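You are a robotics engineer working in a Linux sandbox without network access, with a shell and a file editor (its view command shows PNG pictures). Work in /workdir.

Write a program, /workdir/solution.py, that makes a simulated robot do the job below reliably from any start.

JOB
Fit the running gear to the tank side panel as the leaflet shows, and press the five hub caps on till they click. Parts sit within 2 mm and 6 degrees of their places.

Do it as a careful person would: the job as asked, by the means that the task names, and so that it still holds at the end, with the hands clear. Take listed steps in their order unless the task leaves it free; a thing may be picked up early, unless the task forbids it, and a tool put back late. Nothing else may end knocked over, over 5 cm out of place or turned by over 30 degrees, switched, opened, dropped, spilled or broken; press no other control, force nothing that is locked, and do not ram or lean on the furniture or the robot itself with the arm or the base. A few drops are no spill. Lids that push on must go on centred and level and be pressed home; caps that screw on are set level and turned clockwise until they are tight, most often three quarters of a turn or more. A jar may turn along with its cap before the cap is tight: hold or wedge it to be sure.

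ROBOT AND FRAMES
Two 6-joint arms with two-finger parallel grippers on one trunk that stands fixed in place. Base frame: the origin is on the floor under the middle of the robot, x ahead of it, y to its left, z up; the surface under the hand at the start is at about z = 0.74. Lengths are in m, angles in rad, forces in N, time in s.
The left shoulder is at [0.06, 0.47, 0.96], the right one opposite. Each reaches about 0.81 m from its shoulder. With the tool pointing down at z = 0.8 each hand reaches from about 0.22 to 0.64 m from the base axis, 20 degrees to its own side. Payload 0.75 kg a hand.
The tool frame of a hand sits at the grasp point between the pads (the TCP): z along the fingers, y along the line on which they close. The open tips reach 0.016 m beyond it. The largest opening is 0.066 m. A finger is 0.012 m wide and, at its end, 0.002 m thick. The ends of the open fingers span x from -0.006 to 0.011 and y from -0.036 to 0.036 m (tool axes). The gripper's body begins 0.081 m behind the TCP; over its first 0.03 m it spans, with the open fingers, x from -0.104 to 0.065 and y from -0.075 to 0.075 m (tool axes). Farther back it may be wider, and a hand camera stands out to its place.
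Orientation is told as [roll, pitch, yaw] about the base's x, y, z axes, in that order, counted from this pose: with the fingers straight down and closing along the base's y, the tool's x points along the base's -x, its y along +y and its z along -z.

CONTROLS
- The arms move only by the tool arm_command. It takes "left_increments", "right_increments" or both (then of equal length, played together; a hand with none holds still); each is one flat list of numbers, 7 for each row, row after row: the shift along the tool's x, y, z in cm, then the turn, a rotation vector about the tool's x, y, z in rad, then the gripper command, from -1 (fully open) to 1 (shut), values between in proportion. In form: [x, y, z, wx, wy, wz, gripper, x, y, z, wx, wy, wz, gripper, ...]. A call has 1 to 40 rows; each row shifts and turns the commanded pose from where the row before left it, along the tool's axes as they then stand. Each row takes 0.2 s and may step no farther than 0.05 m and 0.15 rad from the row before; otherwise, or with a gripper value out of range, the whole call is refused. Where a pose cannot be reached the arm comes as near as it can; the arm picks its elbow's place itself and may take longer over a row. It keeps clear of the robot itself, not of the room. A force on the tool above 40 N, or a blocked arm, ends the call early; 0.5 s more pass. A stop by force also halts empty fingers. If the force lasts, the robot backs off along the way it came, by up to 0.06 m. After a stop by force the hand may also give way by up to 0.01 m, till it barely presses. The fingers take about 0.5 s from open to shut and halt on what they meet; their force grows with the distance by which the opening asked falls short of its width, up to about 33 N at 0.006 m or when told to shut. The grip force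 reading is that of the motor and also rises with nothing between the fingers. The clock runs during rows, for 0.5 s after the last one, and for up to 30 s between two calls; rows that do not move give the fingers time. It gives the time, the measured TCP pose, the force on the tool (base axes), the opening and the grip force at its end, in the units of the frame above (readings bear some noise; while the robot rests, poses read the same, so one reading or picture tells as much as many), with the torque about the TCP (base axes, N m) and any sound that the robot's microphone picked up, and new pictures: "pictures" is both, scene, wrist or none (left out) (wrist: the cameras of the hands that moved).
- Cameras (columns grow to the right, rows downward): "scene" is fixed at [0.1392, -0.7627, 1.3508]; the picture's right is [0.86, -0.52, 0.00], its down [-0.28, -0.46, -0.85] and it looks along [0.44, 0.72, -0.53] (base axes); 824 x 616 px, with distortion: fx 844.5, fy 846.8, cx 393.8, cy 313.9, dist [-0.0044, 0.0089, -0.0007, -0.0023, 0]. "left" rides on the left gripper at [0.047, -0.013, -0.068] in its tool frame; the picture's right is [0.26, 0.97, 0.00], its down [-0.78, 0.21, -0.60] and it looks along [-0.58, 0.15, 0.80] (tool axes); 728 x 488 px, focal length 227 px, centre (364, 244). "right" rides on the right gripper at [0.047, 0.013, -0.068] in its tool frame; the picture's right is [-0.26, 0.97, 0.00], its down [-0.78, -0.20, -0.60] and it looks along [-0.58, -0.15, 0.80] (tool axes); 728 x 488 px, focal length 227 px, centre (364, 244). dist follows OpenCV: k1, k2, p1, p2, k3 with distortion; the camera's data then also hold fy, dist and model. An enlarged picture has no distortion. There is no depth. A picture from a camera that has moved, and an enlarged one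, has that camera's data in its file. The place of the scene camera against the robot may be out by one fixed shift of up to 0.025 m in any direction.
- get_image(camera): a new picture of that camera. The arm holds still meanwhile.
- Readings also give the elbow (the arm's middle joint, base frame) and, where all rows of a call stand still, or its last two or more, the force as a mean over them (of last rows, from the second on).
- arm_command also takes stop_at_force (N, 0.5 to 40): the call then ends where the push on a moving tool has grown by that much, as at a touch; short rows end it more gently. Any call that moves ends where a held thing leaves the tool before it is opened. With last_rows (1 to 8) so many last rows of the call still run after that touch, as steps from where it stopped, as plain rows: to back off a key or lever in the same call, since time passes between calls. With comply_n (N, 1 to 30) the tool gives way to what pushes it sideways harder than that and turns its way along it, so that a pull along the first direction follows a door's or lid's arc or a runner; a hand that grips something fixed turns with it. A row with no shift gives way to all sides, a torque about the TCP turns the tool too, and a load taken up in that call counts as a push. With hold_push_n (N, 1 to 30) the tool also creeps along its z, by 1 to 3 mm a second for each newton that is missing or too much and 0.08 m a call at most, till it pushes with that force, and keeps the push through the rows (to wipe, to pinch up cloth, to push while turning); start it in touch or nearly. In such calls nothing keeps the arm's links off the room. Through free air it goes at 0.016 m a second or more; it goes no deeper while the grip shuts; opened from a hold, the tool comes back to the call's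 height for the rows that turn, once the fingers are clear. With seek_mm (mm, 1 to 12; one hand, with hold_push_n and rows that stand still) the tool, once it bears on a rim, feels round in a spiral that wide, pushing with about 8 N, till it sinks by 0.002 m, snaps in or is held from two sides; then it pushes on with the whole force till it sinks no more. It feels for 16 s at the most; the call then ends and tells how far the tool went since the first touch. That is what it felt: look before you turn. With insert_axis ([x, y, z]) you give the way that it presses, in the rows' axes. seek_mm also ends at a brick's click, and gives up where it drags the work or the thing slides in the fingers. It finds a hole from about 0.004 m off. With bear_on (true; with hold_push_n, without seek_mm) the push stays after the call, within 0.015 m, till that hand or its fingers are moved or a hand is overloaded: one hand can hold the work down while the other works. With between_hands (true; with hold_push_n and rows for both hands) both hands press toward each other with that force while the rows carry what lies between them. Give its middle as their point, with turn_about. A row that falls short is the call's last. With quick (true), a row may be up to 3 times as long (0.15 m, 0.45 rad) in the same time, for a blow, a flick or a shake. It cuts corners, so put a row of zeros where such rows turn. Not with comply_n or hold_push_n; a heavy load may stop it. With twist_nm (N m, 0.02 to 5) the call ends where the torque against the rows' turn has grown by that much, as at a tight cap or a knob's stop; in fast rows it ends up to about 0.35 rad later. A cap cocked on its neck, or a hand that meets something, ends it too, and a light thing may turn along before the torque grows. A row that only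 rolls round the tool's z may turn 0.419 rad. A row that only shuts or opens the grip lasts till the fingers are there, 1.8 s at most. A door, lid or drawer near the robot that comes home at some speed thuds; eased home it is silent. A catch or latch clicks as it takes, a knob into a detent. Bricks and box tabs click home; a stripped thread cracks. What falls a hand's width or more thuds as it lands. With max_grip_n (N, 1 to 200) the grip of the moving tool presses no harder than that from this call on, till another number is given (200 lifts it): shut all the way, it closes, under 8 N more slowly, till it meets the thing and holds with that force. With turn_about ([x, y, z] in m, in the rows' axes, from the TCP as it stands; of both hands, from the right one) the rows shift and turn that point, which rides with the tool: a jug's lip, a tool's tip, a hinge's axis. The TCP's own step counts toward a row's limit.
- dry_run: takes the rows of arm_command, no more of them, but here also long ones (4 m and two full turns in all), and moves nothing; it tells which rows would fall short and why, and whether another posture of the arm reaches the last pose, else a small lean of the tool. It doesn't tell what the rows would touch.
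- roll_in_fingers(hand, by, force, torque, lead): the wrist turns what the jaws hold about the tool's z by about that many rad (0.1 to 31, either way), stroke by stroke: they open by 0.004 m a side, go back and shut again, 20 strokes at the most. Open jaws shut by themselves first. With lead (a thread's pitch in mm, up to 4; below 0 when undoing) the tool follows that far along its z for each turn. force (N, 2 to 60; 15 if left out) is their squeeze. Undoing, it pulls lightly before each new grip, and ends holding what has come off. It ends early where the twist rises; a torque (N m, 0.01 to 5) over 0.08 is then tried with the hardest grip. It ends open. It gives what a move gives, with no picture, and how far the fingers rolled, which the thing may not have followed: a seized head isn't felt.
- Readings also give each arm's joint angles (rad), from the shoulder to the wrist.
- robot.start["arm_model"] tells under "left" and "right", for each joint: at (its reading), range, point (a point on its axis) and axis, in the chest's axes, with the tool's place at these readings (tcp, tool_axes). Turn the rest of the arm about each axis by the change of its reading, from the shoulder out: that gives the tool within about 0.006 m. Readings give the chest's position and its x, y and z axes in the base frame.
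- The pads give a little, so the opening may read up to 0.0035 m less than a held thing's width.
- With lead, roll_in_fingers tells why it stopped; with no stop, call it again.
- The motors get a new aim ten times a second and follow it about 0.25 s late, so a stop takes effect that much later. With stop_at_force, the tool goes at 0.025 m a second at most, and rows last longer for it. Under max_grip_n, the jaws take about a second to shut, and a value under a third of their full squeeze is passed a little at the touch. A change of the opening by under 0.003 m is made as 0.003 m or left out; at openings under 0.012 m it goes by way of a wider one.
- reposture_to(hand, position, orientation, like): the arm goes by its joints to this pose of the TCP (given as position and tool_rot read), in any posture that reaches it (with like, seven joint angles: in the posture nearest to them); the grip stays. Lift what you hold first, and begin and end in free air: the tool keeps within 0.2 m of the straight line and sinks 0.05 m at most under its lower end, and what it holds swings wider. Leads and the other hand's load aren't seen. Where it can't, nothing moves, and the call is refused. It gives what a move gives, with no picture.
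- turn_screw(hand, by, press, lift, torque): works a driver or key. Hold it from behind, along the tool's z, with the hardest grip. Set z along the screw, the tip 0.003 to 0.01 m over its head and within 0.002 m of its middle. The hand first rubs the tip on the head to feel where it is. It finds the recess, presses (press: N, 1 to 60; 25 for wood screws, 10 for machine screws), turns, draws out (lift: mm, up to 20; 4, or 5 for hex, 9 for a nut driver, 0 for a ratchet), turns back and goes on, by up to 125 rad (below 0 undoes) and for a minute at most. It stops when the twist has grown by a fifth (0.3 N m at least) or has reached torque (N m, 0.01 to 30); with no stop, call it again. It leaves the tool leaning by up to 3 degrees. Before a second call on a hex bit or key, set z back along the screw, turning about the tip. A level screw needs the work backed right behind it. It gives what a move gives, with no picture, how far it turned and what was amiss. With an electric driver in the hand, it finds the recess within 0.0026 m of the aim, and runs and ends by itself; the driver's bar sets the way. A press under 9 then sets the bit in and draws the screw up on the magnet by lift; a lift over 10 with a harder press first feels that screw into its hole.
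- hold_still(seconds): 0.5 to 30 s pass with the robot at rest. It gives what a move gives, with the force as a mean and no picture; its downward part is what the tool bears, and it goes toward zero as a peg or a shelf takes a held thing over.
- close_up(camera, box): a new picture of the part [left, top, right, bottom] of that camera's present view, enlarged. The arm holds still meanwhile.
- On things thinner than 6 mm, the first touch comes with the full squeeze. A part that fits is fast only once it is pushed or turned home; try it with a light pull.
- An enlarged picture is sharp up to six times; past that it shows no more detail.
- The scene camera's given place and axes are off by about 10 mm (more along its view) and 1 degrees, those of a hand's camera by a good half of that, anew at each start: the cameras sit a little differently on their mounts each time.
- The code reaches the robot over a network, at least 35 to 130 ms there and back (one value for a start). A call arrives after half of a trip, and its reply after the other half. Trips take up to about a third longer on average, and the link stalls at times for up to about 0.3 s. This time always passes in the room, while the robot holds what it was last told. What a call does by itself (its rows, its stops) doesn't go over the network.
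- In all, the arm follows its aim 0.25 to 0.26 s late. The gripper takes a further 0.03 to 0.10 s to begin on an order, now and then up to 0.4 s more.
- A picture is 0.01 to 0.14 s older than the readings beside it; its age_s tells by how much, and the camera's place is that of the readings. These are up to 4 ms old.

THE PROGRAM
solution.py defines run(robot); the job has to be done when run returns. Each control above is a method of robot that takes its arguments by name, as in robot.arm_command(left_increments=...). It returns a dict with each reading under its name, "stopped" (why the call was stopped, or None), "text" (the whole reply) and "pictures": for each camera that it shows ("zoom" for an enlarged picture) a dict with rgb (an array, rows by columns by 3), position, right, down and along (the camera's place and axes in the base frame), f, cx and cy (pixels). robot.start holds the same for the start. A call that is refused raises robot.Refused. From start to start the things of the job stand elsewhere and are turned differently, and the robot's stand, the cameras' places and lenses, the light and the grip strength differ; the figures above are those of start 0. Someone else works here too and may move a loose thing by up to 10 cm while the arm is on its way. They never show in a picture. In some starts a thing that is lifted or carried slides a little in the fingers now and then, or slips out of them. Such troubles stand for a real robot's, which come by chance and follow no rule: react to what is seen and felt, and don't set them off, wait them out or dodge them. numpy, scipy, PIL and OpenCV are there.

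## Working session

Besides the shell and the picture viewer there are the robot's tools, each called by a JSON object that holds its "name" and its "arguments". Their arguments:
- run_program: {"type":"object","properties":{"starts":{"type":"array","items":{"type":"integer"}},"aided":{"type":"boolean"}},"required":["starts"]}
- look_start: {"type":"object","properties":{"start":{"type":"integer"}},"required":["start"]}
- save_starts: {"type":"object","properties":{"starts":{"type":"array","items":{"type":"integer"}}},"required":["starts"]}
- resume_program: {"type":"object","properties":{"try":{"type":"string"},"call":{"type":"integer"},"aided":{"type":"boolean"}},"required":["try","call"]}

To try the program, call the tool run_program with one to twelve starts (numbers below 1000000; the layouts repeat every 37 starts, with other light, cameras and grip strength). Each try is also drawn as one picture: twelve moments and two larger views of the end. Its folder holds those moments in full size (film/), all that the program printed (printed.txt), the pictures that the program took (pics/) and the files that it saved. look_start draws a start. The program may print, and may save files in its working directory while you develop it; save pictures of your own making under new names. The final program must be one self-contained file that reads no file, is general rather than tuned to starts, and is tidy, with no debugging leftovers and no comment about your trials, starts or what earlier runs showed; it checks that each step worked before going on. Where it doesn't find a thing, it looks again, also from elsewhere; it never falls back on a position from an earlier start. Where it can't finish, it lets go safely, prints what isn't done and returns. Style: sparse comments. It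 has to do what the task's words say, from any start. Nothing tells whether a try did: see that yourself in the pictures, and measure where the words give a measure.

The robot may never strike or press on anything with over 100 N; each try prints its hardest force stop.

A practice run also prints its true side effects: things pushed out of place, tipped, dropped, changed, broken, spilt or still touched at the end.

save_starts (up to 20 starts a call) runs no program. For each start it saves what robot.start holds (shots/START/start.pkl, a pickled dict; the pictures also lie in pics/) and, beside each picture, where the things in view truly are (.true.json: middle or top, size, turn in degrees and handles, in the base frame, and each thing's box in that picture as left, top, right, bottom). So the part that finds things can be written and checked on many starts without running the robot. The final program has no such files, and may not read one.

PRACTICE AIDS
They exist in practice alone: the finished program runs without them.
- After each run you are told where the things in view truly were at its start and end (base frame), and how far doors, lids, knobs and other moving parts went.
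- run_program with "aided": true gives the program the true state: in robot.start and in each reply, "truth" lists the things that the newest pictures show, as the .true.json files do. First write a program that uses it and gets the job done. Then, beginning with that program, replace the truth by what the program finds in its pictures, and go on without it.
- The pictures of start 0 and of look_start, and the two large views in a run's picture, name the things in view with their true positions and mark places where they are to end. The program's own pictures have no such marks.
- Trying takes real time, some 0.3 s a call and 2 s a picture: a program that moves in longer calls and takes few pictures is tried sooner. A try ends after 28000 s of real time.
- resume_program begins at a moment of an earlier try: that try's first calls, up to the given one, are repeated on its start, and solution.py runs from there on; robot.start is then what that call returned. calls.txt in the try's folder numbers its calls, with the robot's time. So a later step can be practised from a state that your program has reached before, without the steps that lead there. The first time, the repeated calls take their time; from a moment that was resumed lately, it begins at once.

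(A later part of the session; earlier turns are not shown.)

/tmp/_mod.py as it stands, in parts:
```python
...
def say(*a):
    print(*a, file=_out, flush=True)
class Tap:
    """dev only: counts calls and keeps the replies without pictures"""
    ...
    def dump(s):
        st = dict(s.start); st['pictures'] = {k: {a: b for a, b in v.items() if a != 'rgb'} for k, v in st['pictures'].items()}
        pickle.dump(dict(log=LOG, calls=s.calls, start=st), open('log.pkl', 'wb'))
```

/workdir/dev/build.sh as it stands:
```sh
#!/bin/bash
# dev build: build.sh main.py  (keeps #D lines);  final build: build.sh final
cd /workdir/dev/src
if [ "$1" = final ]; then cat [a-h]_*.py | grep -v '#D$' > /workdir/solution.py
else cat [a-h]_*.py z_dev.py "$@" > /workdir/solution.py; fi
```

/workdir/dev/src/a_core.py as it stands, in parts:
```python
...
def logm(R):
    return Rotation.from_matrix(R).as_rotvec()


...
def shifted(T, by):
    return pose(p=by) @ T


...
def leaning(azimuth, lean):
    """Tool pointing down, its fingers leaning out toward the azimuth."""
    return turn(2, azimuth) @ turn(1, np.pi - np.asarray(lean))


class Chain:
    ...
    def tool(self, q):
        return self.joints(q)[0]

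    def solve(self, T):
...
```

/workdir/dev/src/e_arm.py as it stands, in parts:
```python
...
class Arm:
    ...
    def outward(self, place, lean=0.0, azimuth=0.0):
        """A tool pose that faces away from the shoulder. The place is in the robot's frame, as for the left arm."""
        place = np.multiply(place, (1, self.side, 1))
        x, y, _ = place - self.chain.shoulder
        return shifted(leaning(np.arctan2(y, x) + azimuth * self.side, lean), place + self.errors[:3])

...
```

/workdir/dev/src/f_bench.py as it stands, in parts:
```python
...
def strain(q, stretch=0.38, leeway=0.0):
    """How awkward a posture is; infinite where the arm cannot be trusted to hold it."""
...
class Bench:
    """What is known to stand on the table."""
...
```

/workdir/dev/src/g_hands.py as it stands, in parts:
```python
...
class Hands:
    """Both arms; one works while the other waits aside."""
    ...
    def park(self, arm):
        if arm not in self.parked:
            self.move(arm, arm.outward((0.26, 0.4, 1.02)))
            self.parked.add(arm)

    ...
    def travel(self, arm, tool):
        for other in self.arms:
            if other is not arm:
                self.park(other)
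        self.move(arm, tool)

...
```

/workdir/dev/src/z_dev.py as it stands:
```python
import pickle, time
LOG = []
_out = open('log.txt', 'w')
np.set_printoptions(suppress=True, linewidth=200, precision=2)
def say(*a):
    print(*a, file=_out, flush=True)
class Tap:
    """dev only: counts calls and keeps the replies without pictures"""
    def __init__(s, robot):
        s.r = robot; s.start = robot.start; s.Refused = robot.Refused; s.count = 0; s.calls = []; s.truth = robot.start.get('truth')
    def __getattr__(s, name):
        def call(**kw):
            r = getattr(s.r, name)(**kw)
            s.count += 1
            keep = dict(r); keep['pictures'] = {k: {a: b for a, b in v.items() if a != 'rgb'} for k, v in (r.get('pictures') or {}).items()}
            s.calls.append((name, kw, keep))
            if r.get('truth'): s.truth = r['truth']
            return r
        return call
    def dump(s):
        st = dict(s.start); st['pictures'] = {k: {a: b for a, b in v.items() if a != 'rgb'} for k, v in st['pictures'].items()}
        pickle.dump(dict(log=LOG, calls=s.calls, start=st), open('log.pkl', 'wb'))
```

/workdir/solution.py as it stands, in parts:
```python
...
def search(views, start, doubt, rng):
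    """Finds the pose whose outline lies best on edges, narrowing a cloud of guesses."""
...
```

{"name": "run_program", "arguments": {"starts": [13,37], "aided": true}}

```text
start 13: the program ran to its end; ended at 739 s after 636 calls; force stops 0; side effects: none; picture: runs/014_start13/film.png
truly, at the start (base frame, m): rubber-tyred road wheel middle [0.561, -0.263, 0.759], turned -41.0 degrees; steel-rimmed road wheel middle [0.577, 0.271, 0.759], turned -113.0 degrees; steel-rimmed road wheel middle [0.452, -0.201, 0.759], turned -136.0 degrees; steel-rimmed road wheel middle [0.368, 0.272, 0.759], turned 95.0 degrees; rubber-tyred road wheel middle [0.412, 0.44, 0.759], turned 84.0 degrees; final drive cover middle [0.477, 0.319, 0.753], turned -91.0 degrees; drive wheel middle [0.425, 0.133, 0.758], turned 51.0 degrees; small idler wheel middle [0.453, -0.388, 0.75], turned -161.0 degrees; hub cap middle [0.298, -0.047, 0.754], turned -73.0 degrees; hub cap middle [0.384, 0.367, 0.754], turned -3.0 degrees; hub cap middle [0.319, 0.118, 0.754], turned -70.0 degrees; hub cap middle [0.342, -0.249, 0.754], turned 73.0 degrees; hub cap middle [0.457, 0.056, 0.754], turned -173.0 degrees; wheels project board middle [0.435, 0.05, 0.746], turned -90.0 degrees; tank side panel middle [0.507, 0.05, 0.766], turned -90.0 degrees
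truly, at the end (base frame, m): rubber-tyred road wheel middle [0.491, -0.062, 0.768], turned 8.0 degrees; steel-rimmed road wheel middle [0.491, 0.059, 0.768], turned -150.0 degrees; steel-rimmed road wheel middle [0.491, -0.005, 0.768], turned -146.0 degrees; steel-rimmed road wheel middle [0.491, 0.113, 0.768], turned 49.0 degrees; rubber-tyred road wheel middle [0.491, 0.167, 0.768], turned 8.0 degrees; final drive cover middle [0.515, 0.219, 0.757], turned -98.0 degrees; drive wheel middle [0.515, 0.219, 0.772], turned 63.0 degrees; small idler wheel middle [0.516, -0.118, 0.769], turned -134.0 degrees; hub cap middle [0.491, -0.005, 0.786], turned -61.0 degrees; hub cap middle [0.491, 0.167, 0.786], turned -18.0 degrees; hub cap middle [0.491, 0.113, 0.786], turned -55.0 degrees; hub cap middle [0.491, -0.061, 0.786], turned 78.0 degrees; hub cap middle [0.491, 0.059, 0.786], turned 148.0 degrees; duster middle [0.531, -0.612, 0.756], its own corners [[0.473, -0.676, 0.741], [0.433, -0.604, 0.743], [0.618, -0.593, 0.741], [0.597, -0.681, 0.741]], 27% lying open
All parts are fitted and the caps have clicked.

start 37: the program ran to its end; ended at 1126 s after 814 calls; force stops 0; side effects: none; picture: runs/014_start37/film.png
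truly, at the start (base frame, m): rubber-tyred road wheel middle [0.64, -0.271, 0.758], turned -164.0 degrees; steel-rimmed road wheel middle [0.633, 0.275, 0.759], turned 97.0 degrees; steel-rimmed road wheel middle [0.583, -0.38, 0.759], turned -66.0 degrees; steel-rimmed road wheel middle [0.434, 0.28, 0.759], turned -100.0 degrees; rubber-tyred road wheel middle [0.488, 0.141, 0.759], turned -103.0 degrees; final drive cover middle [0.516, 0.238, 0.753], turned -38.0 degrees; drive wheel middle [0.321, -0.187, 0.755], turned -77.0 degrees; small idler wheel middle [0.479, -0.34, 0.758], turned 18.0 degrees; hub cap middle [0.319, -0.12, 0.748], turned 99.0 degrees; hub cap middle [0.369, 0.221, 0.754], turned -167.0 degrees; hub cap middle [0.65, -0.076, 0.748], turned 99.0 degrees; hub cap middle [0.462, 0.032, 0.754], turned 133.0 degrees; hub cap middle [0.48, -0.095, 0.754], turned -19.0 degrees; wheels project board middle [0.485, 0.0, 0.746], turned -90.0 degrees; tank side panel middle [0.557, 0.0, 0.766], turned -90.0 degrees
truly, at the end (base frame, m): rubber-tyred road wheel middle [0.541, -0.113, 0.768], turned -112.0 degrees; steel-rimmed road wheel middle [0.541, 0.008, 0.768], turned 57.0 degrees; steel-rimmed road wheel middle [0.542, -0.056, 0.768], turned 35.0 degrees; steel-rimmed road wheel middle [0.542, 0.062, 0.768], turned 27.0 degrees; rubber-tyred road wheel middle [0.542, 0.115, 0.768], turned -132.0 degrees; final drive cover middle [0.565, 0.168, 0.757], turned -40.0 degrees; drive wheel middle [0.565, 0.168, 0.772], turned -54.0 degrees; small idler wheel middle [0.566, -0.168, 0.769], turned 27.0 degrees; hub cap middle [0.541, -0.112, 0.786], turned -45.0 degrees; hub cap middle [0.541, 0.116, 0.786], turned -166.0 degrees; hub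 cap middle [0.541, 0.008, 0.786], turned -115.0 degrees; hub cap middle [0.541, 0.062, 0.786], turned 143.0 degrees; hub cap middle [0.541, -0.056, 0.786], turned -21.0 degrees
All parts are fitted and the caps have clicked.
```

```bash
cd /workdir/dev; cp ../solution.py /workdir/dev/solution_014.py; cat > ev.py <<'E'
# ev.py RUN [pattern]: summary of the logs of a run_program call
import sys,glob,re,pickle,numpy as np
for r in sorted(glob.glob('/workdir/runs/%s_*'%sys.argv[1]),key=lambda r:int(r.split('start')[-1])):
    L=open(r+'/log.txt').read().split('\n');n=int(r.split('start')[-1])
    c=lambda p:sum(bool(re.search(p,l)) for l in L)
    print('== %d (layout %d)'%(n,n%37),L[-2] if len(L)>1 else '','| picks',c('^pick'),'setdown',c('^set down'),'nothing',c('^nothing'),'over',c(' over '),'snap',c('heard snap'),'unfixed',c('UNFIXED'),'|',open(r+'/printed.txt').read().strip()[-200:])
    for l in L:
        if re.search(sys.argv[2] if len(sys.argv)>2 else 'SETBACK|STOPPED|early|heard [^s]',l):print('    ',l[:190])
E
python3 ev.py 014; grep -vE "^   |  load|  over|  seen" ../runs/014_start37/log.txt | cut -c1-170
```

```text
== 13 (layout 13) calls 636 time 739.1 cpu 136 | picks 15 setdown 0 nothing 0 over 52 snap 5 unfixed 0 | All parts are fitted and the caps have clicked.
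     SETBACK the part does not go on its pin None
     SETBACK the part is no longer there [-0.05  0.32  0.01]
     SETBACK the part is no longer there [0.02 0.01 0.01]
== 37 (layout 0) calls 814 time 1125.8 cpu 231 | picks 22 setdown 1 nothing 0 over 66 snap 5 unfixed 0 | All parts are fitted and the caps have clicked.
     early? hub cap [165.66 -75.91  -0.18] 19.2 18.7
     SETBACK the part does not go on its pin None
     STOPPED right None ["right hand out of reach, approached as far as the arm can: row 2 (row 2: the arm would meet the robot's body; short by 0.004 m and 0.0 rad)"] # 633
     SETBACK the hand was stopped [-0.17 -0.12 -0.  ]
     STOPPED right None ["right hand out of reach, approached as far as the arm can: row 3 (row 3: the arm would meet the robot's body; short by 0.006 m and 0.0 rad)"] # 647
     SETBACK the hand was stopped [-0.17 -0.12 -0.  ]
     STOPPED right None ["right hand out of reach, approached as far as the arm can: row 3 (row 3: the arm would meet the robot's body; short by 0.004 m and 0.0 rad)"] # 661
     SETBACK the hand was stopped [-0.17 -0.12 -0.  ]
     STOPPED right None ["right hand out of reach, approached as far as the arm can: row 1 (row 1: the arm would meet the robot's body; short by 0.004 m and 0.0 rad)"] # 678
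     SETBACK the hand was stopped [-0.17 -0.12 -0.  ]
     STOPPED right None ["right hand out of reach, approached as far as the arm can: row 1 (row 1: the arm would meet the robot's body; short by 0.008 m and 0.0 rad)"] # 695
     SETBACK the hand was stopped [-0.17 -0.12 -0.  ]
     STOPPED right None ["right hand out of reach, approached as far as the arm can: row 1 (row 1: the arm would meet the robot's body; short by 0.005 m and 0.0 rad)"] # 712
     SETBACK the hand was stopped [-0.17 -0.12 -0.  ]
     STOPPED right None ["right hand out of reach, approached as far as the arm can: row 2 (row 2: the arm would meet the robot's body; short by 0.009 m and 0.0 rad)"] # 729
     SETBACK the hand was stopped [-0.17 -0.12 -0.  ]
     STOPPED right None ["right hand out of reach, approached as far as the arm can: row 3 (row 3: the arm would meet the robot's body; short by 0.004 m and 0.0 rad)"] # 743
     SETBACK the hand was stopped [-0.17 -0.12 -0.  ]
board [0.5 0. ] 40.327587 35.612114
board [0.5 0. ] 42.937668 39.201294
leaflet 0.7572921 [219.   66.5   0. ] 3.0000000000000004
panel 0.6949625 [75.   0.5  0. ] 0.25
  pin [ 80.07 168.73  -0.  ] 0.69
  pin [ 56.26 116.64   0.  ] 0.84
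  pin [56.73 62.7   0.  ] 0.90
  pin [56.52  8.26  0.  ] 0.87
  pin [  56.51 -111.83    0.  ] 0.87
  pin [  80.98 -167.52   -0.  ] 0.60
  errors [0.43 0.17 0.33 0.33 0.31 0.74]
  errors [0.32 0.07 0.37 0.2  0.34]
panel [75.98  0.28  0.  ] [array([ 80.26, 168.98]), array([  80.7 , -168.42])]
examined hub cap [-23.08  32.49   5.34] [ 0.01 -0.01  1.  ] 0.85 # 57
examined hub cap [ -4.88 -94.7    5.49] [-0.   -0.01  1.  ] 0.87 # 63
examined steel-rimmed wheel [  98.55 -380.86   11.75] [0.01 0.   1.  ] 0.86 # 66
examined idler wheel [  -5.71 -340.54   10.68] [0. 0. 1.] 0.97 # 69
examined hub cap [165.66 -75.91  -0.18] [0.99 0.15 0.01] 0.74 # 75
examined final drive cover [ 30.89 239.     5.68] [-0.02 -0.    1.  ] 0.90 # 79
examined steel-rimmed wheel [-51.42 280.74  11.18] [0.02 0.03 1.  ] 0.85 # 82
examined hub cap [-116.59  221.98    5.88] [-0.  0.  1.] 0.87 # 88
examined steel-rimmed wheel [148.77 276.26  10.85] [ 0.01 -0.03  1.  ] 0.82 # 91
examined rubber-tyred wheel [  3.05 142.09  10.88] [ 0. -0.  1.] 0.84 # 94
examined hub cap [-166.22 -120.16   -0.23] [-0.99 -0.16 -0.  ] 0.71 # 101
examined drive wheel [-164.76 -187.23    6.38] [-0.24 -0.01  0.97] 0.98 # 104
examined rubber-tyred wheel [ 155.59 -271.94    9.78] [0.29 0.   0.96] 0.90 # 107
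early? hub cap [165.66 -75.91  -0.18] 19.2 18.7
pick final drive cover [ 30.89 239.     5.  ] [0. 0. 1.] left cost 2.8 pitch 14 skew 0.00 [-0.44  0.91  1.34 -0.06  0.71  0.05] # 107
  grip [-0.15  0.81 -0.23]
mount final drive cover [ 80.26 168.98   4.  ] cost 1.4 0.005 [-0.51  1.14  0.86 -0.05  0.96 -0.01]
  in [  0.29  -0.75 -10.57]
  SEATED final drive cover [ 0.4  -0.82  0.33] tilt 0.9 0.79 # 143
pick drive wheel [-164.76 -187.23    6.38] [-0.24 -0.01  0.97] left cost 4.6 pitch 36 skew 0.00 [-1.19  1.33  0.62  0.12  0.54  0.12] # 143
  grip [-0.42  0.68  0.46]
  kept 0.137 0.45
mount drive wheel [ 80.26 168.98  14.  ] cost 1.4 0 [-0.39  1.    1.21 -0.78  0.61  1.14]
  in [ -0.4    0.14 -12.28]
  SEATED drive wheel [-0.39  0.16  0.28] tilt 0.2 0.86 # 176
pick idler wheel [  -5.71 -340.54   10.  ] [0. 0. 1.] right cost 0.8 pitch 9 skew 0.00 [ 0.29  0.73  1.68  0.03  0.55 -0.07] # 176
  grip [ 1.21 -0.42  1.56]
  grip [ 0.71 -0.53  0.79]
  kept 0.021 0.23
mount idler wheel [  80.7  -168.42   11.  ] cost 0.1 0 [0.54 1.13 0.82 0.01 1.   0.02]
  in [ -0.24  -0.25 -11.23]
  SEATED idler wheel [-0.21 -0.27  0.32] tilt 0.1 0.84 # 211
pick rubber-tyred wheel [  3.05 142.09  11.  ] [0. 0. 1.] left cost 1.8 pitch 14 skew 0.00 [-0.62  0.98  1.19 -0.05  0.79  0.03] # 211
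  grip [-0.55 -0.74 -0.06]
  kept 0.076 0.28
mount rubber-tyred wheel [ 56.33 116.65   9.  ] cost 1.2 0 [-0.56  1.2   0.72 -0.2   1.09  0.67]
  in [  0.15  -0.47 -12.47]
  SEATED rubber-tyred wheel [ 0.33 -0.53  0.24] tilt 0.2 0.86 # 259
pick rubber-tyred wheel [ 155.59 -271.94    9.78] [0.29 0.   0.96] right cost 2.0 pitch 32 skew 0.00 [ 0.29  1.16  0.82  0.15  0.86 -0.11] # 259
  grip [ 0.5  -0.18  0.25]
  kept 0.051 0.28
mount rubber-tyred wheel [  56.63 -112.15    9.  ] cost 1.4 0 [ 0.52  1.05  1.09  0.58  0.66 -1.13]
  in [ -0.25  -0.07 -12.29]
  SEATED rubber-tyred wheel [-0.72  0.01  0.16] tilt 0.3 0.81 # 308
pick steel-rimmed wheel [  98.55 -380.86   11.  ] [0. 0. 1.] right cost 2.5 pitch 23 skew 0.00 [ 0.27  0.91  1.37 -0.46  0.61  1.14] # 308
  grip [-1.33  0.58 -0.04]
  kept 0.065 0.35
mount steel-rimmed wheel [ 56.55 -55.95   9.  ] cost 1.1 0 [ 0.64  1.2   0.75  0.29  0.85 -0.74]
  in [  0.56  -0.14 -10.56]
  SEATED steel-rimmed wheel [ 0.38 -0.37  0.23] tilt 0.3 0.80 # 346
pick steel-rimmed wheel [-51.42 280.74  11.  ] [0. 0. 1.] left cost 2.7 pitch -31 skew 0.00 [-0.46  1.16  0.93 -0.    1.65  0.  ] # 346
  grip [ 0.11 -0.27 -0.32]
mount steel-rimmed wheel [56.4  62.55  9.  ] cost 2.0 0 [-0.54  1.22  0.77 -0.61  0.92 -1.99]
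  in [ 0.92 -0.42 -9.95]
  SEATED steel-rimmed wheel [ 0.17 -0.24 -0.31] tilt 1.3 0.79 # 391
pick steel-rimmed wheel [148.77 276.26  11.  ] [0. 0. 1.] left cost 3.8 pitch 27 skew 0.00 [-0.3   1.08  1.06 -0.06  0.59  0.01] # 391
  grip [1.24 0.16 0.98]
  kept 0.066 0.38
mount steel-rimmed wheel [56.47  8.45  9.  ] cost 2.5 0 [-0.7   1.33  0.52 -0.24  0.91  0.4 ]
  in [ 0.67 -0.77 -6.65]
SETBACK the part does not go on its pin None
mount steel-rimmed wheel [56.47  8.45  9.  ] cost 2.5 0 [-0.7   1.33  0.52 -0.24  0.91  0.4 ]
  in [ -0.41   0.42 -11.18]
  SEATED steel-rimmed wheel [-0.85  0.26  0.1 ] tilt 0.3 0.80 # 439
pick hub cap [-116.59  221.98    6.2 ] [0. 0. 1.] left cost 4.1 pitch 9 skew 0.00 [-0.64  0.67  1.81 -0.04  0.56  0.01] # 439
  grip [-1.19 -0.38 -0.26]
  kept 0.152 0.44
mount hub cap [ 56.33 116.65  31.  ] cost 2.5 0 [-0.61  1.16  0.71 -0.05  1.13  0.03]
  kept 0.153 0.60
  heard snap # 468
  press 6 [0.22 0.24 0.25] [-11.2, 7.4, 10.0]
pick hub cap [-23.08  32.49   6.2 ] [0. 0. 1.] left cost 4.8 pitch 23 skew 0.00 [-0.79  1.07  1.06 -0.07  0.68  0.05] # 473
  grip [-1.24 -0.89  0.83]
  kept 0.116 0.34
mount hub cap [56.4  62.55 31.  ] cost 2.0 0 [-0.68  1.16  0.75 -0.04  0.91 -0.01]
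  press 6 [ 0.18 -0.03  1.33] [-1.4, 0.7, 11.2]
  press 10 [-0.01 -0.    1.34] [-0.4, -0.1, 14.6]
  heard snap # 517
  press 14 [0.12 0.13 0.41] [3.0, -1.7, 19.3]
pick hub cap [165.66 -75.91  -0.18] [0.99 0.15 0.01] right cost 19.2 pitch -126 skew 0.17 [ 0.65  1.38  0.53 -0.31  0.61 -2.63] # 522
  grip [ 0.93 -1.17  2.27]
  grip [1.51 0.22 0.81]
  kept -0.006 0.10
set down right [-105.   -330.      8.15] [-0.96  0.27 -0.02] [0.22 0.9  1.51 0.35 1.27 0.38] # 540
  kept 0.179 0.55
examined hub cap [-104.61 -330.34    7.7 ] [-0.97  0.25 -0.08] 0.55 # 558
examined hub cap [-104.91 -330.26    7.86] [-0.97  0.24  0.01] 0.79 # 561
pick hub cap [-104.91 -330.26    7.86] [-0.97  0.24  0.01] right cost 8.4 pitch -45 skew -0.00 [ 0.78  0.64  2.29 -1.88  0.65  2.84] # 561
  grip [-0.69 -0.27 -0.69]
mount hub cap [56.47  8.45 31.  ] cost 4.3 0 [0.62 1.21 0.82 0.91 0.66 1.76]
  heard snap # 587
  press 6 [ 0.19 -0.52  0.79] [-2.6, -2.4, 11.1]
pick hub cap [ -4.88 -94.7    6.2 ] [0. 0. 1.] right cost 4.8 pitch 18 skew 0.00 [ 0.73  0.97  1.22 -0.01  0.61  0.04] # 592
  grip [-0.79  0.41 -0.24]
mount hub cap [ 56.55 -55.95  31.  ] cost 4.0 0 [ 0.71  1.19  0.68 -0.    0.95  0.04]
  press 6 [-0.2  -0.15  1.26] [-10.2, -9.0, 10.0]
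  heard snap # 621
  press 10 [-0.14 -0.02  0.28] [-8.6, -6.8, 14.0]
pick hub cap [-166.22 -120.16   -0.23] [-0.99 -0.16 -0.  ] right cost 7.9 pitch -40 skew -0.00 [ 1.28  0.82  1.94 -1.66  0.72  2.62] # 626
STOPPED right None ["right hand out of reach, approached as far as the arm can: row 2 (row 2: the arm would meet the robot's body; short by 0.004 m and 0.0 rad)"] # 633
SETBACK the hand was stopped [-0.17 -0.12 -0.  ]
examined hub cap [-166.12 -119.99   -0.89] [-0.99 -0.16  0.01] 0.83 # 643
pick hub cap [-166.12 -119.99   -0.89] [-0.99 -0.16  0.01] right cost 8.2 pitch -36 skew -0.00 [ 1.3   0.85  1.94 -1.71  0.8   2.7 ] # 643
STOPPED right None ["right hand out of reach, approached as far as the arm can: row 3 (row 3: the arm would meet the robot's body; short by 0.006 m and 0.0 rad)"] # 647
SETBACK the hand was stopped [-0.17 -0.12 -0.  ]
examined hub cap [-166.18 -120.03   -0.85] [-0.99 -0.16  0.01] 0.83 # 657
pick hub cap [-166.18 -120.03   -0.85] [-0.99 -0.16  0.01] right cost 8.1 pitch -36 skew -0.00 [ 1.3   0.85  1.94 -1.71  0.8   2.7 ] # 657
STOPPED right None ["right hand out of reach, approached as far as the arm can: row 3 (row 3: the arm would meet the robot's body; short by 0.004 m and 0.0 rad)"] # 661
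SETBACK the hand was stopped [-0.17 -0.12 -0.  ]
examined hub cap [-166.11 -120.01   -1.25] [-0.99 -0.16  0.01] 0.86 # 671
pick hub cap [-166.11 -120.01   -1.25] [-0.99 -0.16  0.01] right cost 8.4 pitch -40 skew -0.00 [ 1.27  0.82  1.94 -1.65  0.71  2.6 ] # 671
STOPPED right None ["right hand out of reach, approached as far as the arm can: row 1 (row 1: the arm would meet the robot's body; short by 0.004 m and 0.0 rad)"] # 678
SETBACK the hand was stopped [-0.17 -0.12 -0.  ]
examined hub cap [-165.94 -120.01   -0.93] [-0.99 -0.16 -0.01] 0.69 # 688
pick hub cap [-165.94 -120.01   -0.93] [-0.99 -0.16 -0.01] right cost 8.2 pitch -40 skew -0.00 [ 1.28  0.83  1.94 -1.65  0.73  2.62] # 688
STOPPED right None ["right hand out of reach, approached as far as the arm can: row 1 (row 1: the arm would meet the robot's body; short by 0.008 m and 0.0 rad)"] # 695
SETBACK the hand was stopped [-0.17 -0.12 -0.  ]
examined hub cap [-166.34 -120.04   -0.25] [-0.99 -0.16 -0.  ] 0.71 # 705
pick hub cap [-166.34 -120.04   -0.25] [-0.99 -0.16 -0.  ] right cost 7.9 pitch -40 skew -0.00 [ 1.28  0.82  1.94 -1.65  0.72  2.61] # 705
STOPPED right None ["right hand out of reach, approached as far as the arm can: row 1 (row 1: the arm would meet the robot's body; short by 0.005 m and 0.0 rad)"] # 712
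SETBACK the hand was stopped [-0.17 -0.12 -0.  ]
examined hub cap [-165.88 -120.19   -0.85] [-0.99 -0.16 -0.02] 0.59 # 722
pick hub cap [-165.88 -120.19   -0.85] [-0.99 -0.16 -0.02] right cost 8.2 pitch -40 skew -0.00 [ 1.28  0.83  1.94 -1.66  0.74  2.64] # 722
STOPPED right None ["right hand out of reach, approached as far as the arm can: row 2 (row 2: the arm would meet the robot's body; short by 0.009 m and 0.0 rad)"] # 729
SETBACK the hand was stopped [-0.17 -0.12 -0.  ]
examined hub cap [-166.13 -119.97   -0.83] [-0.99 -0.16  0.01] 0.82 # 739
pick hub cap [-166.13 -119.97   -0.83] [-0.99 -0.16  0.01] right cost 8.1 pitch -36 skew -0.00 [ 1.3   0.85  1.94 -1.7   0.8   2.69] # 739
STOPPED right None ["right hand out of reach, approached as far as the arm can: row 3 (row 3: the arm would meet the robot's body; short by 0.004 m and 0.0 rad)"] # 743
SETBACK the hand was stopped [-0.17 -0.12 -0.  ]
examined hub cap [-165.8  -120.49   -0.79] [-0.99 -0.16 -0.02] 0.54 # 753
examined hub cap [-166.41 -121.02    0.56] [-0.99 -0.16 -0.01] 0.60 # 756
pick hub cap [-166.41 -121.02    0.56] [-0.99 -0.16 -0.01] right cost 7.5 pitch -45 skew -0.00 [ 1.25  0.8   1.93 -1.57  0.65  2.52] # 756
  grip [-0.42  0.92  1.14]
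  kept 0.093 0.27
mount hub cap [  56.63 -112.15   31.  ] cost 4.6 0 [ 0.89  1.2   0.84 -0.86  1.11 -1.35]
  press 6 [-0.82 -0.07  1.7 ] [1.5, 0.5, 11.5]
  heard snap # 788
  press 10 [-0.83  0.06  0.63] [2.2, 2.0, 15.5]
  SEATED hub cap [ 0.25  1.3  -0.07] tilt 1.4 0.40 # 797
  SEATED hub cap [-0.13 -0.23  0.71] tilt 0.4 0.82 # 800
  SEATED hub cap [ 0.28 -0.25  0.46] tilt 0.7 0.90 # 803
  SEATED hub cap [ 0.12 -0.58  0.62] tilt 0.6 0.89 # 807
  SEATED hub cap [ 0.4  -0.1   0.56] tilt 0.7 0.91 # 810
  SEATED hub cap [0.12 0.03 0.41] tilt 0.6 0.85 # 813
calls 814 time 1125.8 cpu 231
```

View /workdir/runs/014_start37/film.png

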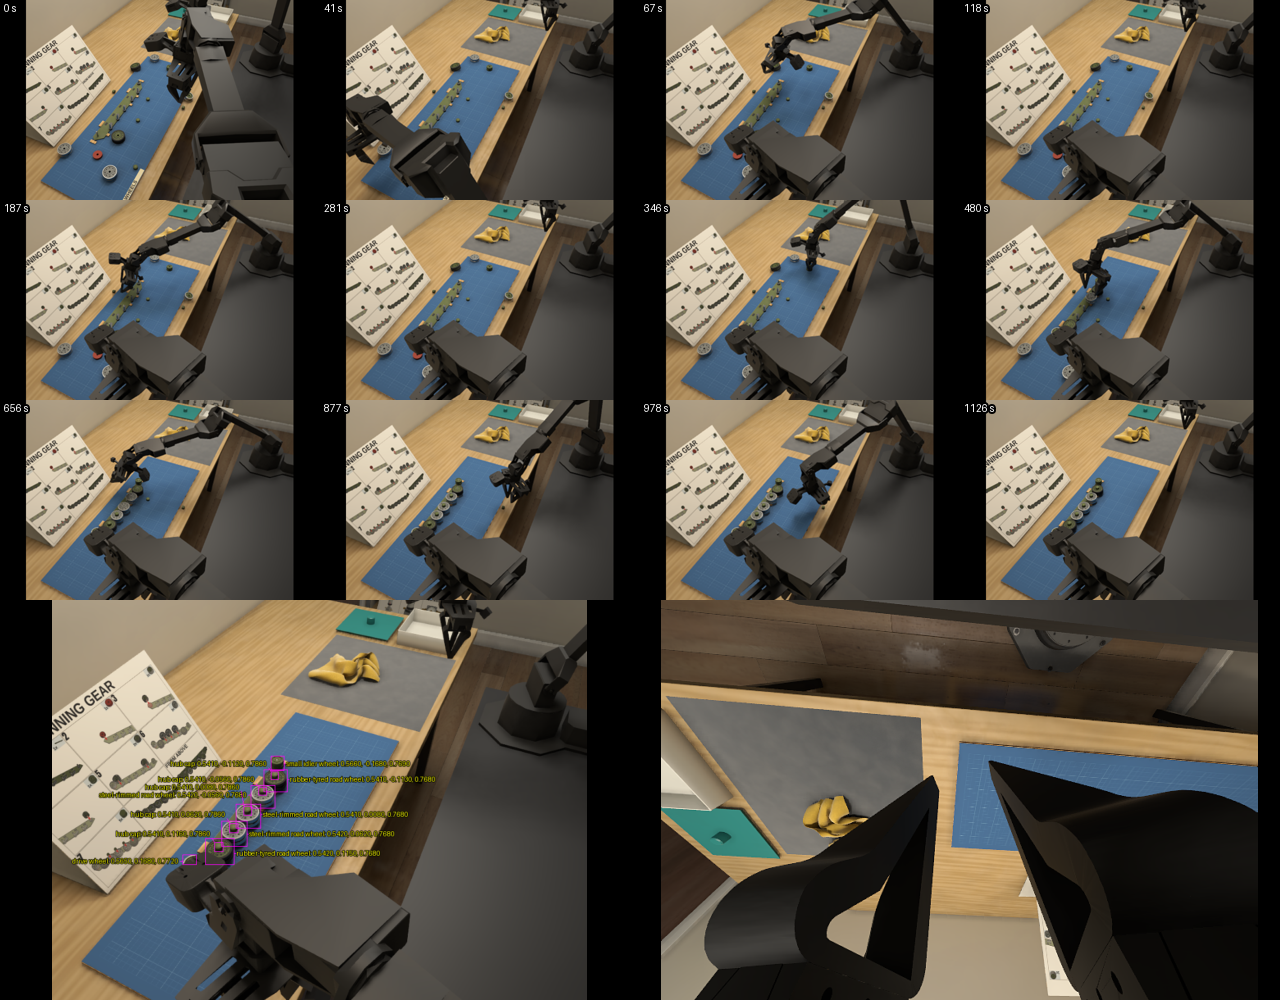

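```bash
cd /workdir/dev; grep -B5 -A3 SETBACK ../runs/014_start13/log.txt | cut -c1-170
```

```text
  load [2.99 0.35 9.29] [13.5  -0.13] share 0.74  w 48.8 at [56.77  8.07 36.66] tilt 0.1 # 363
  over [ 0.38 -0.3  -0.34]
  kept 0.124 0.50
  load [3.02 0.34 9.16] [15.49 -0.21] share 0.74  w 48.8 at [58.33  6.79 35.79] tilt 1.1 # 366
  in [ 1.94 -1.59 -1.21]
SETBACK the part does not go on its pin None
mount steel-rimmed wheel [56.39  8.38  9.  ] cost 1.0 0 [-0.7   1.11  0.88 -0.21  0.92  0.48]
  load [2.94 0.37 9.33] [15.54 -0.19] share 0.72  w 48.8 at [57.08  7.2  62.52] tilt 0.4 # 370
  over [ 0.69 -1.18 25.52]
--
  load [2.93 0.38 9.35] [15.53 -0.25] share 0.73  w 48.8 at [55.83  9.07 23.81] tilt 0.1 # 382
  in [ -0.56   0.69 -13.19]
  SEATED steel-rimmed wheel [-0.37  0.77  0.2 ] tilt 0.4 0.82 # 387
pick hub cap [-51.18 318.11   6.2 ] [0. 0. 1.] left cost 2.0 pitch 0 skew 0.00 [-0.27  0.61  1.93 -0.08  0.63  0.08] # 387
  seen [-0.68 -0.51  0.24] share 0.10 tool off [-0.42  0.51 56.42] # 390
SETBACK the part is no longer there [-0.05  0.32  0.01]
    hub ca (0, 180, 40, 90) 0.307 0.65 tilt 5
    hub ca (20, 65, 135) 0.298 0.65 tilt 6
examined hub cap [-96.06 359.35   5.36] [ 0.05 -0.07  1.  ] 0.65 # 398
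--
  kept 0.173 0.59
  load [ 0.74  0.45 11.28] [-0.51 -0.45] share 0.59  w 14.6 at [56.06 62.98 31.17] tilt 0.4 # 480
  press 10 [-0.26  0.5   0.17] [-1.3, 0.7, 13.6]
pick hub cap [22.14  6.63  5.45] [-0.13  0.15  0.98] left cost 6.4 pitch 14 skew 0.00 [-0.81  0.97  1.24  0.13  0.55 -0.63] # 483
  seen [ 0.07 -0.27  0.17] share 0.35 tool off [-2.48  2.85 54.43] # 486
SETBACK the part is no longer there [0.02 0.01 0.01]
    hub ca (0, 180, 40, 90) 0.355 0.87 tilt 1
examined hub cap [22.27  6.21  5.65] [-0.02  0.01  1.  ] 0.87 # 494
pick hub cap [22.27  6.21  6.2 ] [0. 0. 1.] left cost 4.0 pitch 9 skew 0.00 [-0.81  1.15  0.84  0.06  1.07 -0.87] # 494
```

```bash
cd /workdir/dev; cat > src/x_probe.py <<'E'
def run(robot):
    robot=Tap(robot);H=Hands(robot,Bench());rng=np.random.default_rng(0);out=[]
    for a in H.arms:H.park(a)
    a=H.arms[1];H.travel(a,a.outward((.45,.3,.92)))
    while len(out)<350:
        p=np.array([rng.uniform(.17,.38),rng.uniform(-.5,.2),rng.uniform(.75,.95)])
        T=shifted(leaning(rng.uniform(0,6.283),rng.uniform(-.95,.95)),p);q=a.chain.solve(T)
        if not np.isfinite(strain(q)):continue
        Q=np.linspace(a.command,q,36);P=a.chain.tool(Q);st=np.linalg.inv(P[:-1])@P[1:]
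        rows=np.c_[100*st[:,:3,3],logm(st[:,:3,:3]),np.full(len(st),-1.)]
        try: r=robot.dry_run(right_increments=rows.ravel().tolist())
        except robot.Refused as e: say(e);continue
        out.append((Q,r['text']))
    pickle.dump(out,open('probe.pkl','wb'));robot.dump()
E
./build.sh x_probe.py
```

```text
(no output)
```

{"name": "run_program", "arguments": {"starts": [13], "aided": true}}

```text
start 13: the program ran to its end; ended at 28 s after 355 calls; force stops 0; side effects: none; picture: runs/015_start13/film.png
truly, at the start (base frame, m): rubber-tyred road wheel middle [0.561, -0.263, 0.759], turned -41.0 degrees; steel-rimmed road wheel middle [0.577, 0.271, 0.759], turned -113.0 degrees; steel-rimmed road wheel middle [0.452, -0.201, 0.759], turned -136.0 degrees; steel-rimmed road wheel middle [0.368, 0.272, 0.759], turned 95.0 degrees; rubber-tyred road wheel middle [0.412, 0.44, 0.759], turned 84.0 degrees; final drive cover middle [0.477, 0.319, 0.753], turned -91.0 degrees; drive wheel middle [0.425, 0.133, 0.758], turned 51.0 degrees; small idler wheel middle [0.453, -0.388, 0.75], turned -161.0 degrees; hub cap middle [0.298, -0.047, 0.754], turned -73.0 degrees; hub cap middle [0.384, 0.367, 0.754], turned -3.0 degrees; hub cap middle [0.319, 0.118, 0.754], turned -70.0 degrees; hub cap middle [0.342, -0.249, 0.754], turned 73.0 degrees; hub cap middle [0.457, 0.056, 0.754], turned -173.0 degrees; wheels project board middle [0.435, 0.05, 0.746], turned -90.0 degrees; tank side panel middle [0.507, 0.05, 0.766], turned -90.0 degrees
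truly, at the end (base frame, m): rubber-tyred road wheel middle [0.561, -0.263, 0.759], turned -41.0 degrees; steel-rimmed road wheel middle [0.577, 0.271, 0.759], turned -113.0 degrees; steel-rimmed road wheel middle [0.452, -0.201, 0.759], turned -136.0 degrees; steel-rimmed road wheel middle [0.368, 0.272, 0.759], turned 95.0 degrees; rubber-tyred road wheel middle [0.412, 0.44, 0.759], turned 84.0 degrees; final drive cover middle [0.477, 0.319, 0.753], turned -91.0 degrees; drive wheel middle [0.425, 0.133, 0.758], turned 51.0 degrees; small idler wheel middle [0.453, -0.388, 0.75], turned -161.0 degrees; hub cap middle [0.298, -0.047, 0.754], turned -73.0 degrees; hub cap middle [0.384, 0.367, 0.754], turned -3.0 degrees; hub cap middle [0.319, 0.118, 0.754], turned -70.0 degrees; hub cap middle [0.342, -0.249, 0.754], turned 73.0 degrees; hub cap middle [0.457, 0.056, 0.754], turned -173.0 degrees; duster middle [0.531, -0.612, 0.756], its own corners [[0.473, -0.676, 0.741], [0.433, -0.604, 0.743], [0.618, -0.593, 0.741], [0.597, -0.681, 0.741]], 27% lying open; tank side panel middle [0.507, 0.05, 0.766], turned -90.0 degrees; wheels project board middle [0.435, 0.05, 0.746], turned -90.0 degrees
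```

```bash
cd /workdir; ls dev dev/src runs; wc -l dev/src/*; cat dev/build.sh
```

```text
dev:
base.py
build.sh
cat.sh
collect1.py
collect2.py
collect3.py
ev.py
fit.py
kin.py
lay.py
ld.py
mont.py
mounts.pkl
sh.py
solution_014.py
src
t1.py
t10.py
t11.py
t12.py
t13.py
t14.py
t15.py
t16.py
t16b.py
t16c.py
t17.py
t18.py
t19.py
t2.py
t20.py
t21.py
t22.py
t23.py
t24.py
t25.py
t3.py
t4.py
t5.py
t6.py
t7.py
t8.py
t9.py
tab.py
views.pkl
vis.py

dev/src:
a_core.py
b_grid.py
c_shapes.py
d_find.py
e_arm.py
f_bench.py
g_hands.py
h_job.py
x_main.py
x_probe.py
x_test1.py
x_test2.py
x_test3.py
z_dev.py

runs:
002_start1
004_start22
005_start0
006_start17
006_start22
007_start36
008_start18
009_start43
010_start54
011_start37
011_start42
012_start38
012_start49
012_start51
012_start61
012_start68
012_start69
013_start13
014_start13
014_start37
015_start13
  148 dev/src/a_core.py
  182 dev/src/b_grid.py
  228 dev/src/c_shapes.py
  162 dev/src/d_find.py
  198 dev/src/e_arm.py
  242 dev/src/f_bench.py
  201 dev/src/g_hands.py
  275 dev/src/h_job.py
    6 dev/src/x_main.py
   14 dev/src/x_probe.py
   34 dev/src/x_test1.py
   50 dev/src/x_test2.py
   56 dev/src/x_test3.py
   22 dev/src/z_dev.py
 1818 total
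#!/bin/bash
# dev build: build.sh main.py  (keeps #D lines);  final build: build.sh final
cd /workdir/dev/src
if [ "$1" = final ]; then cat [a-h]_*.py | grep -v '#D$' > /workdir/solution.py
else cat [a-h]_*.py z_dev.py "$@" > /workdir/solution.py; fi
```

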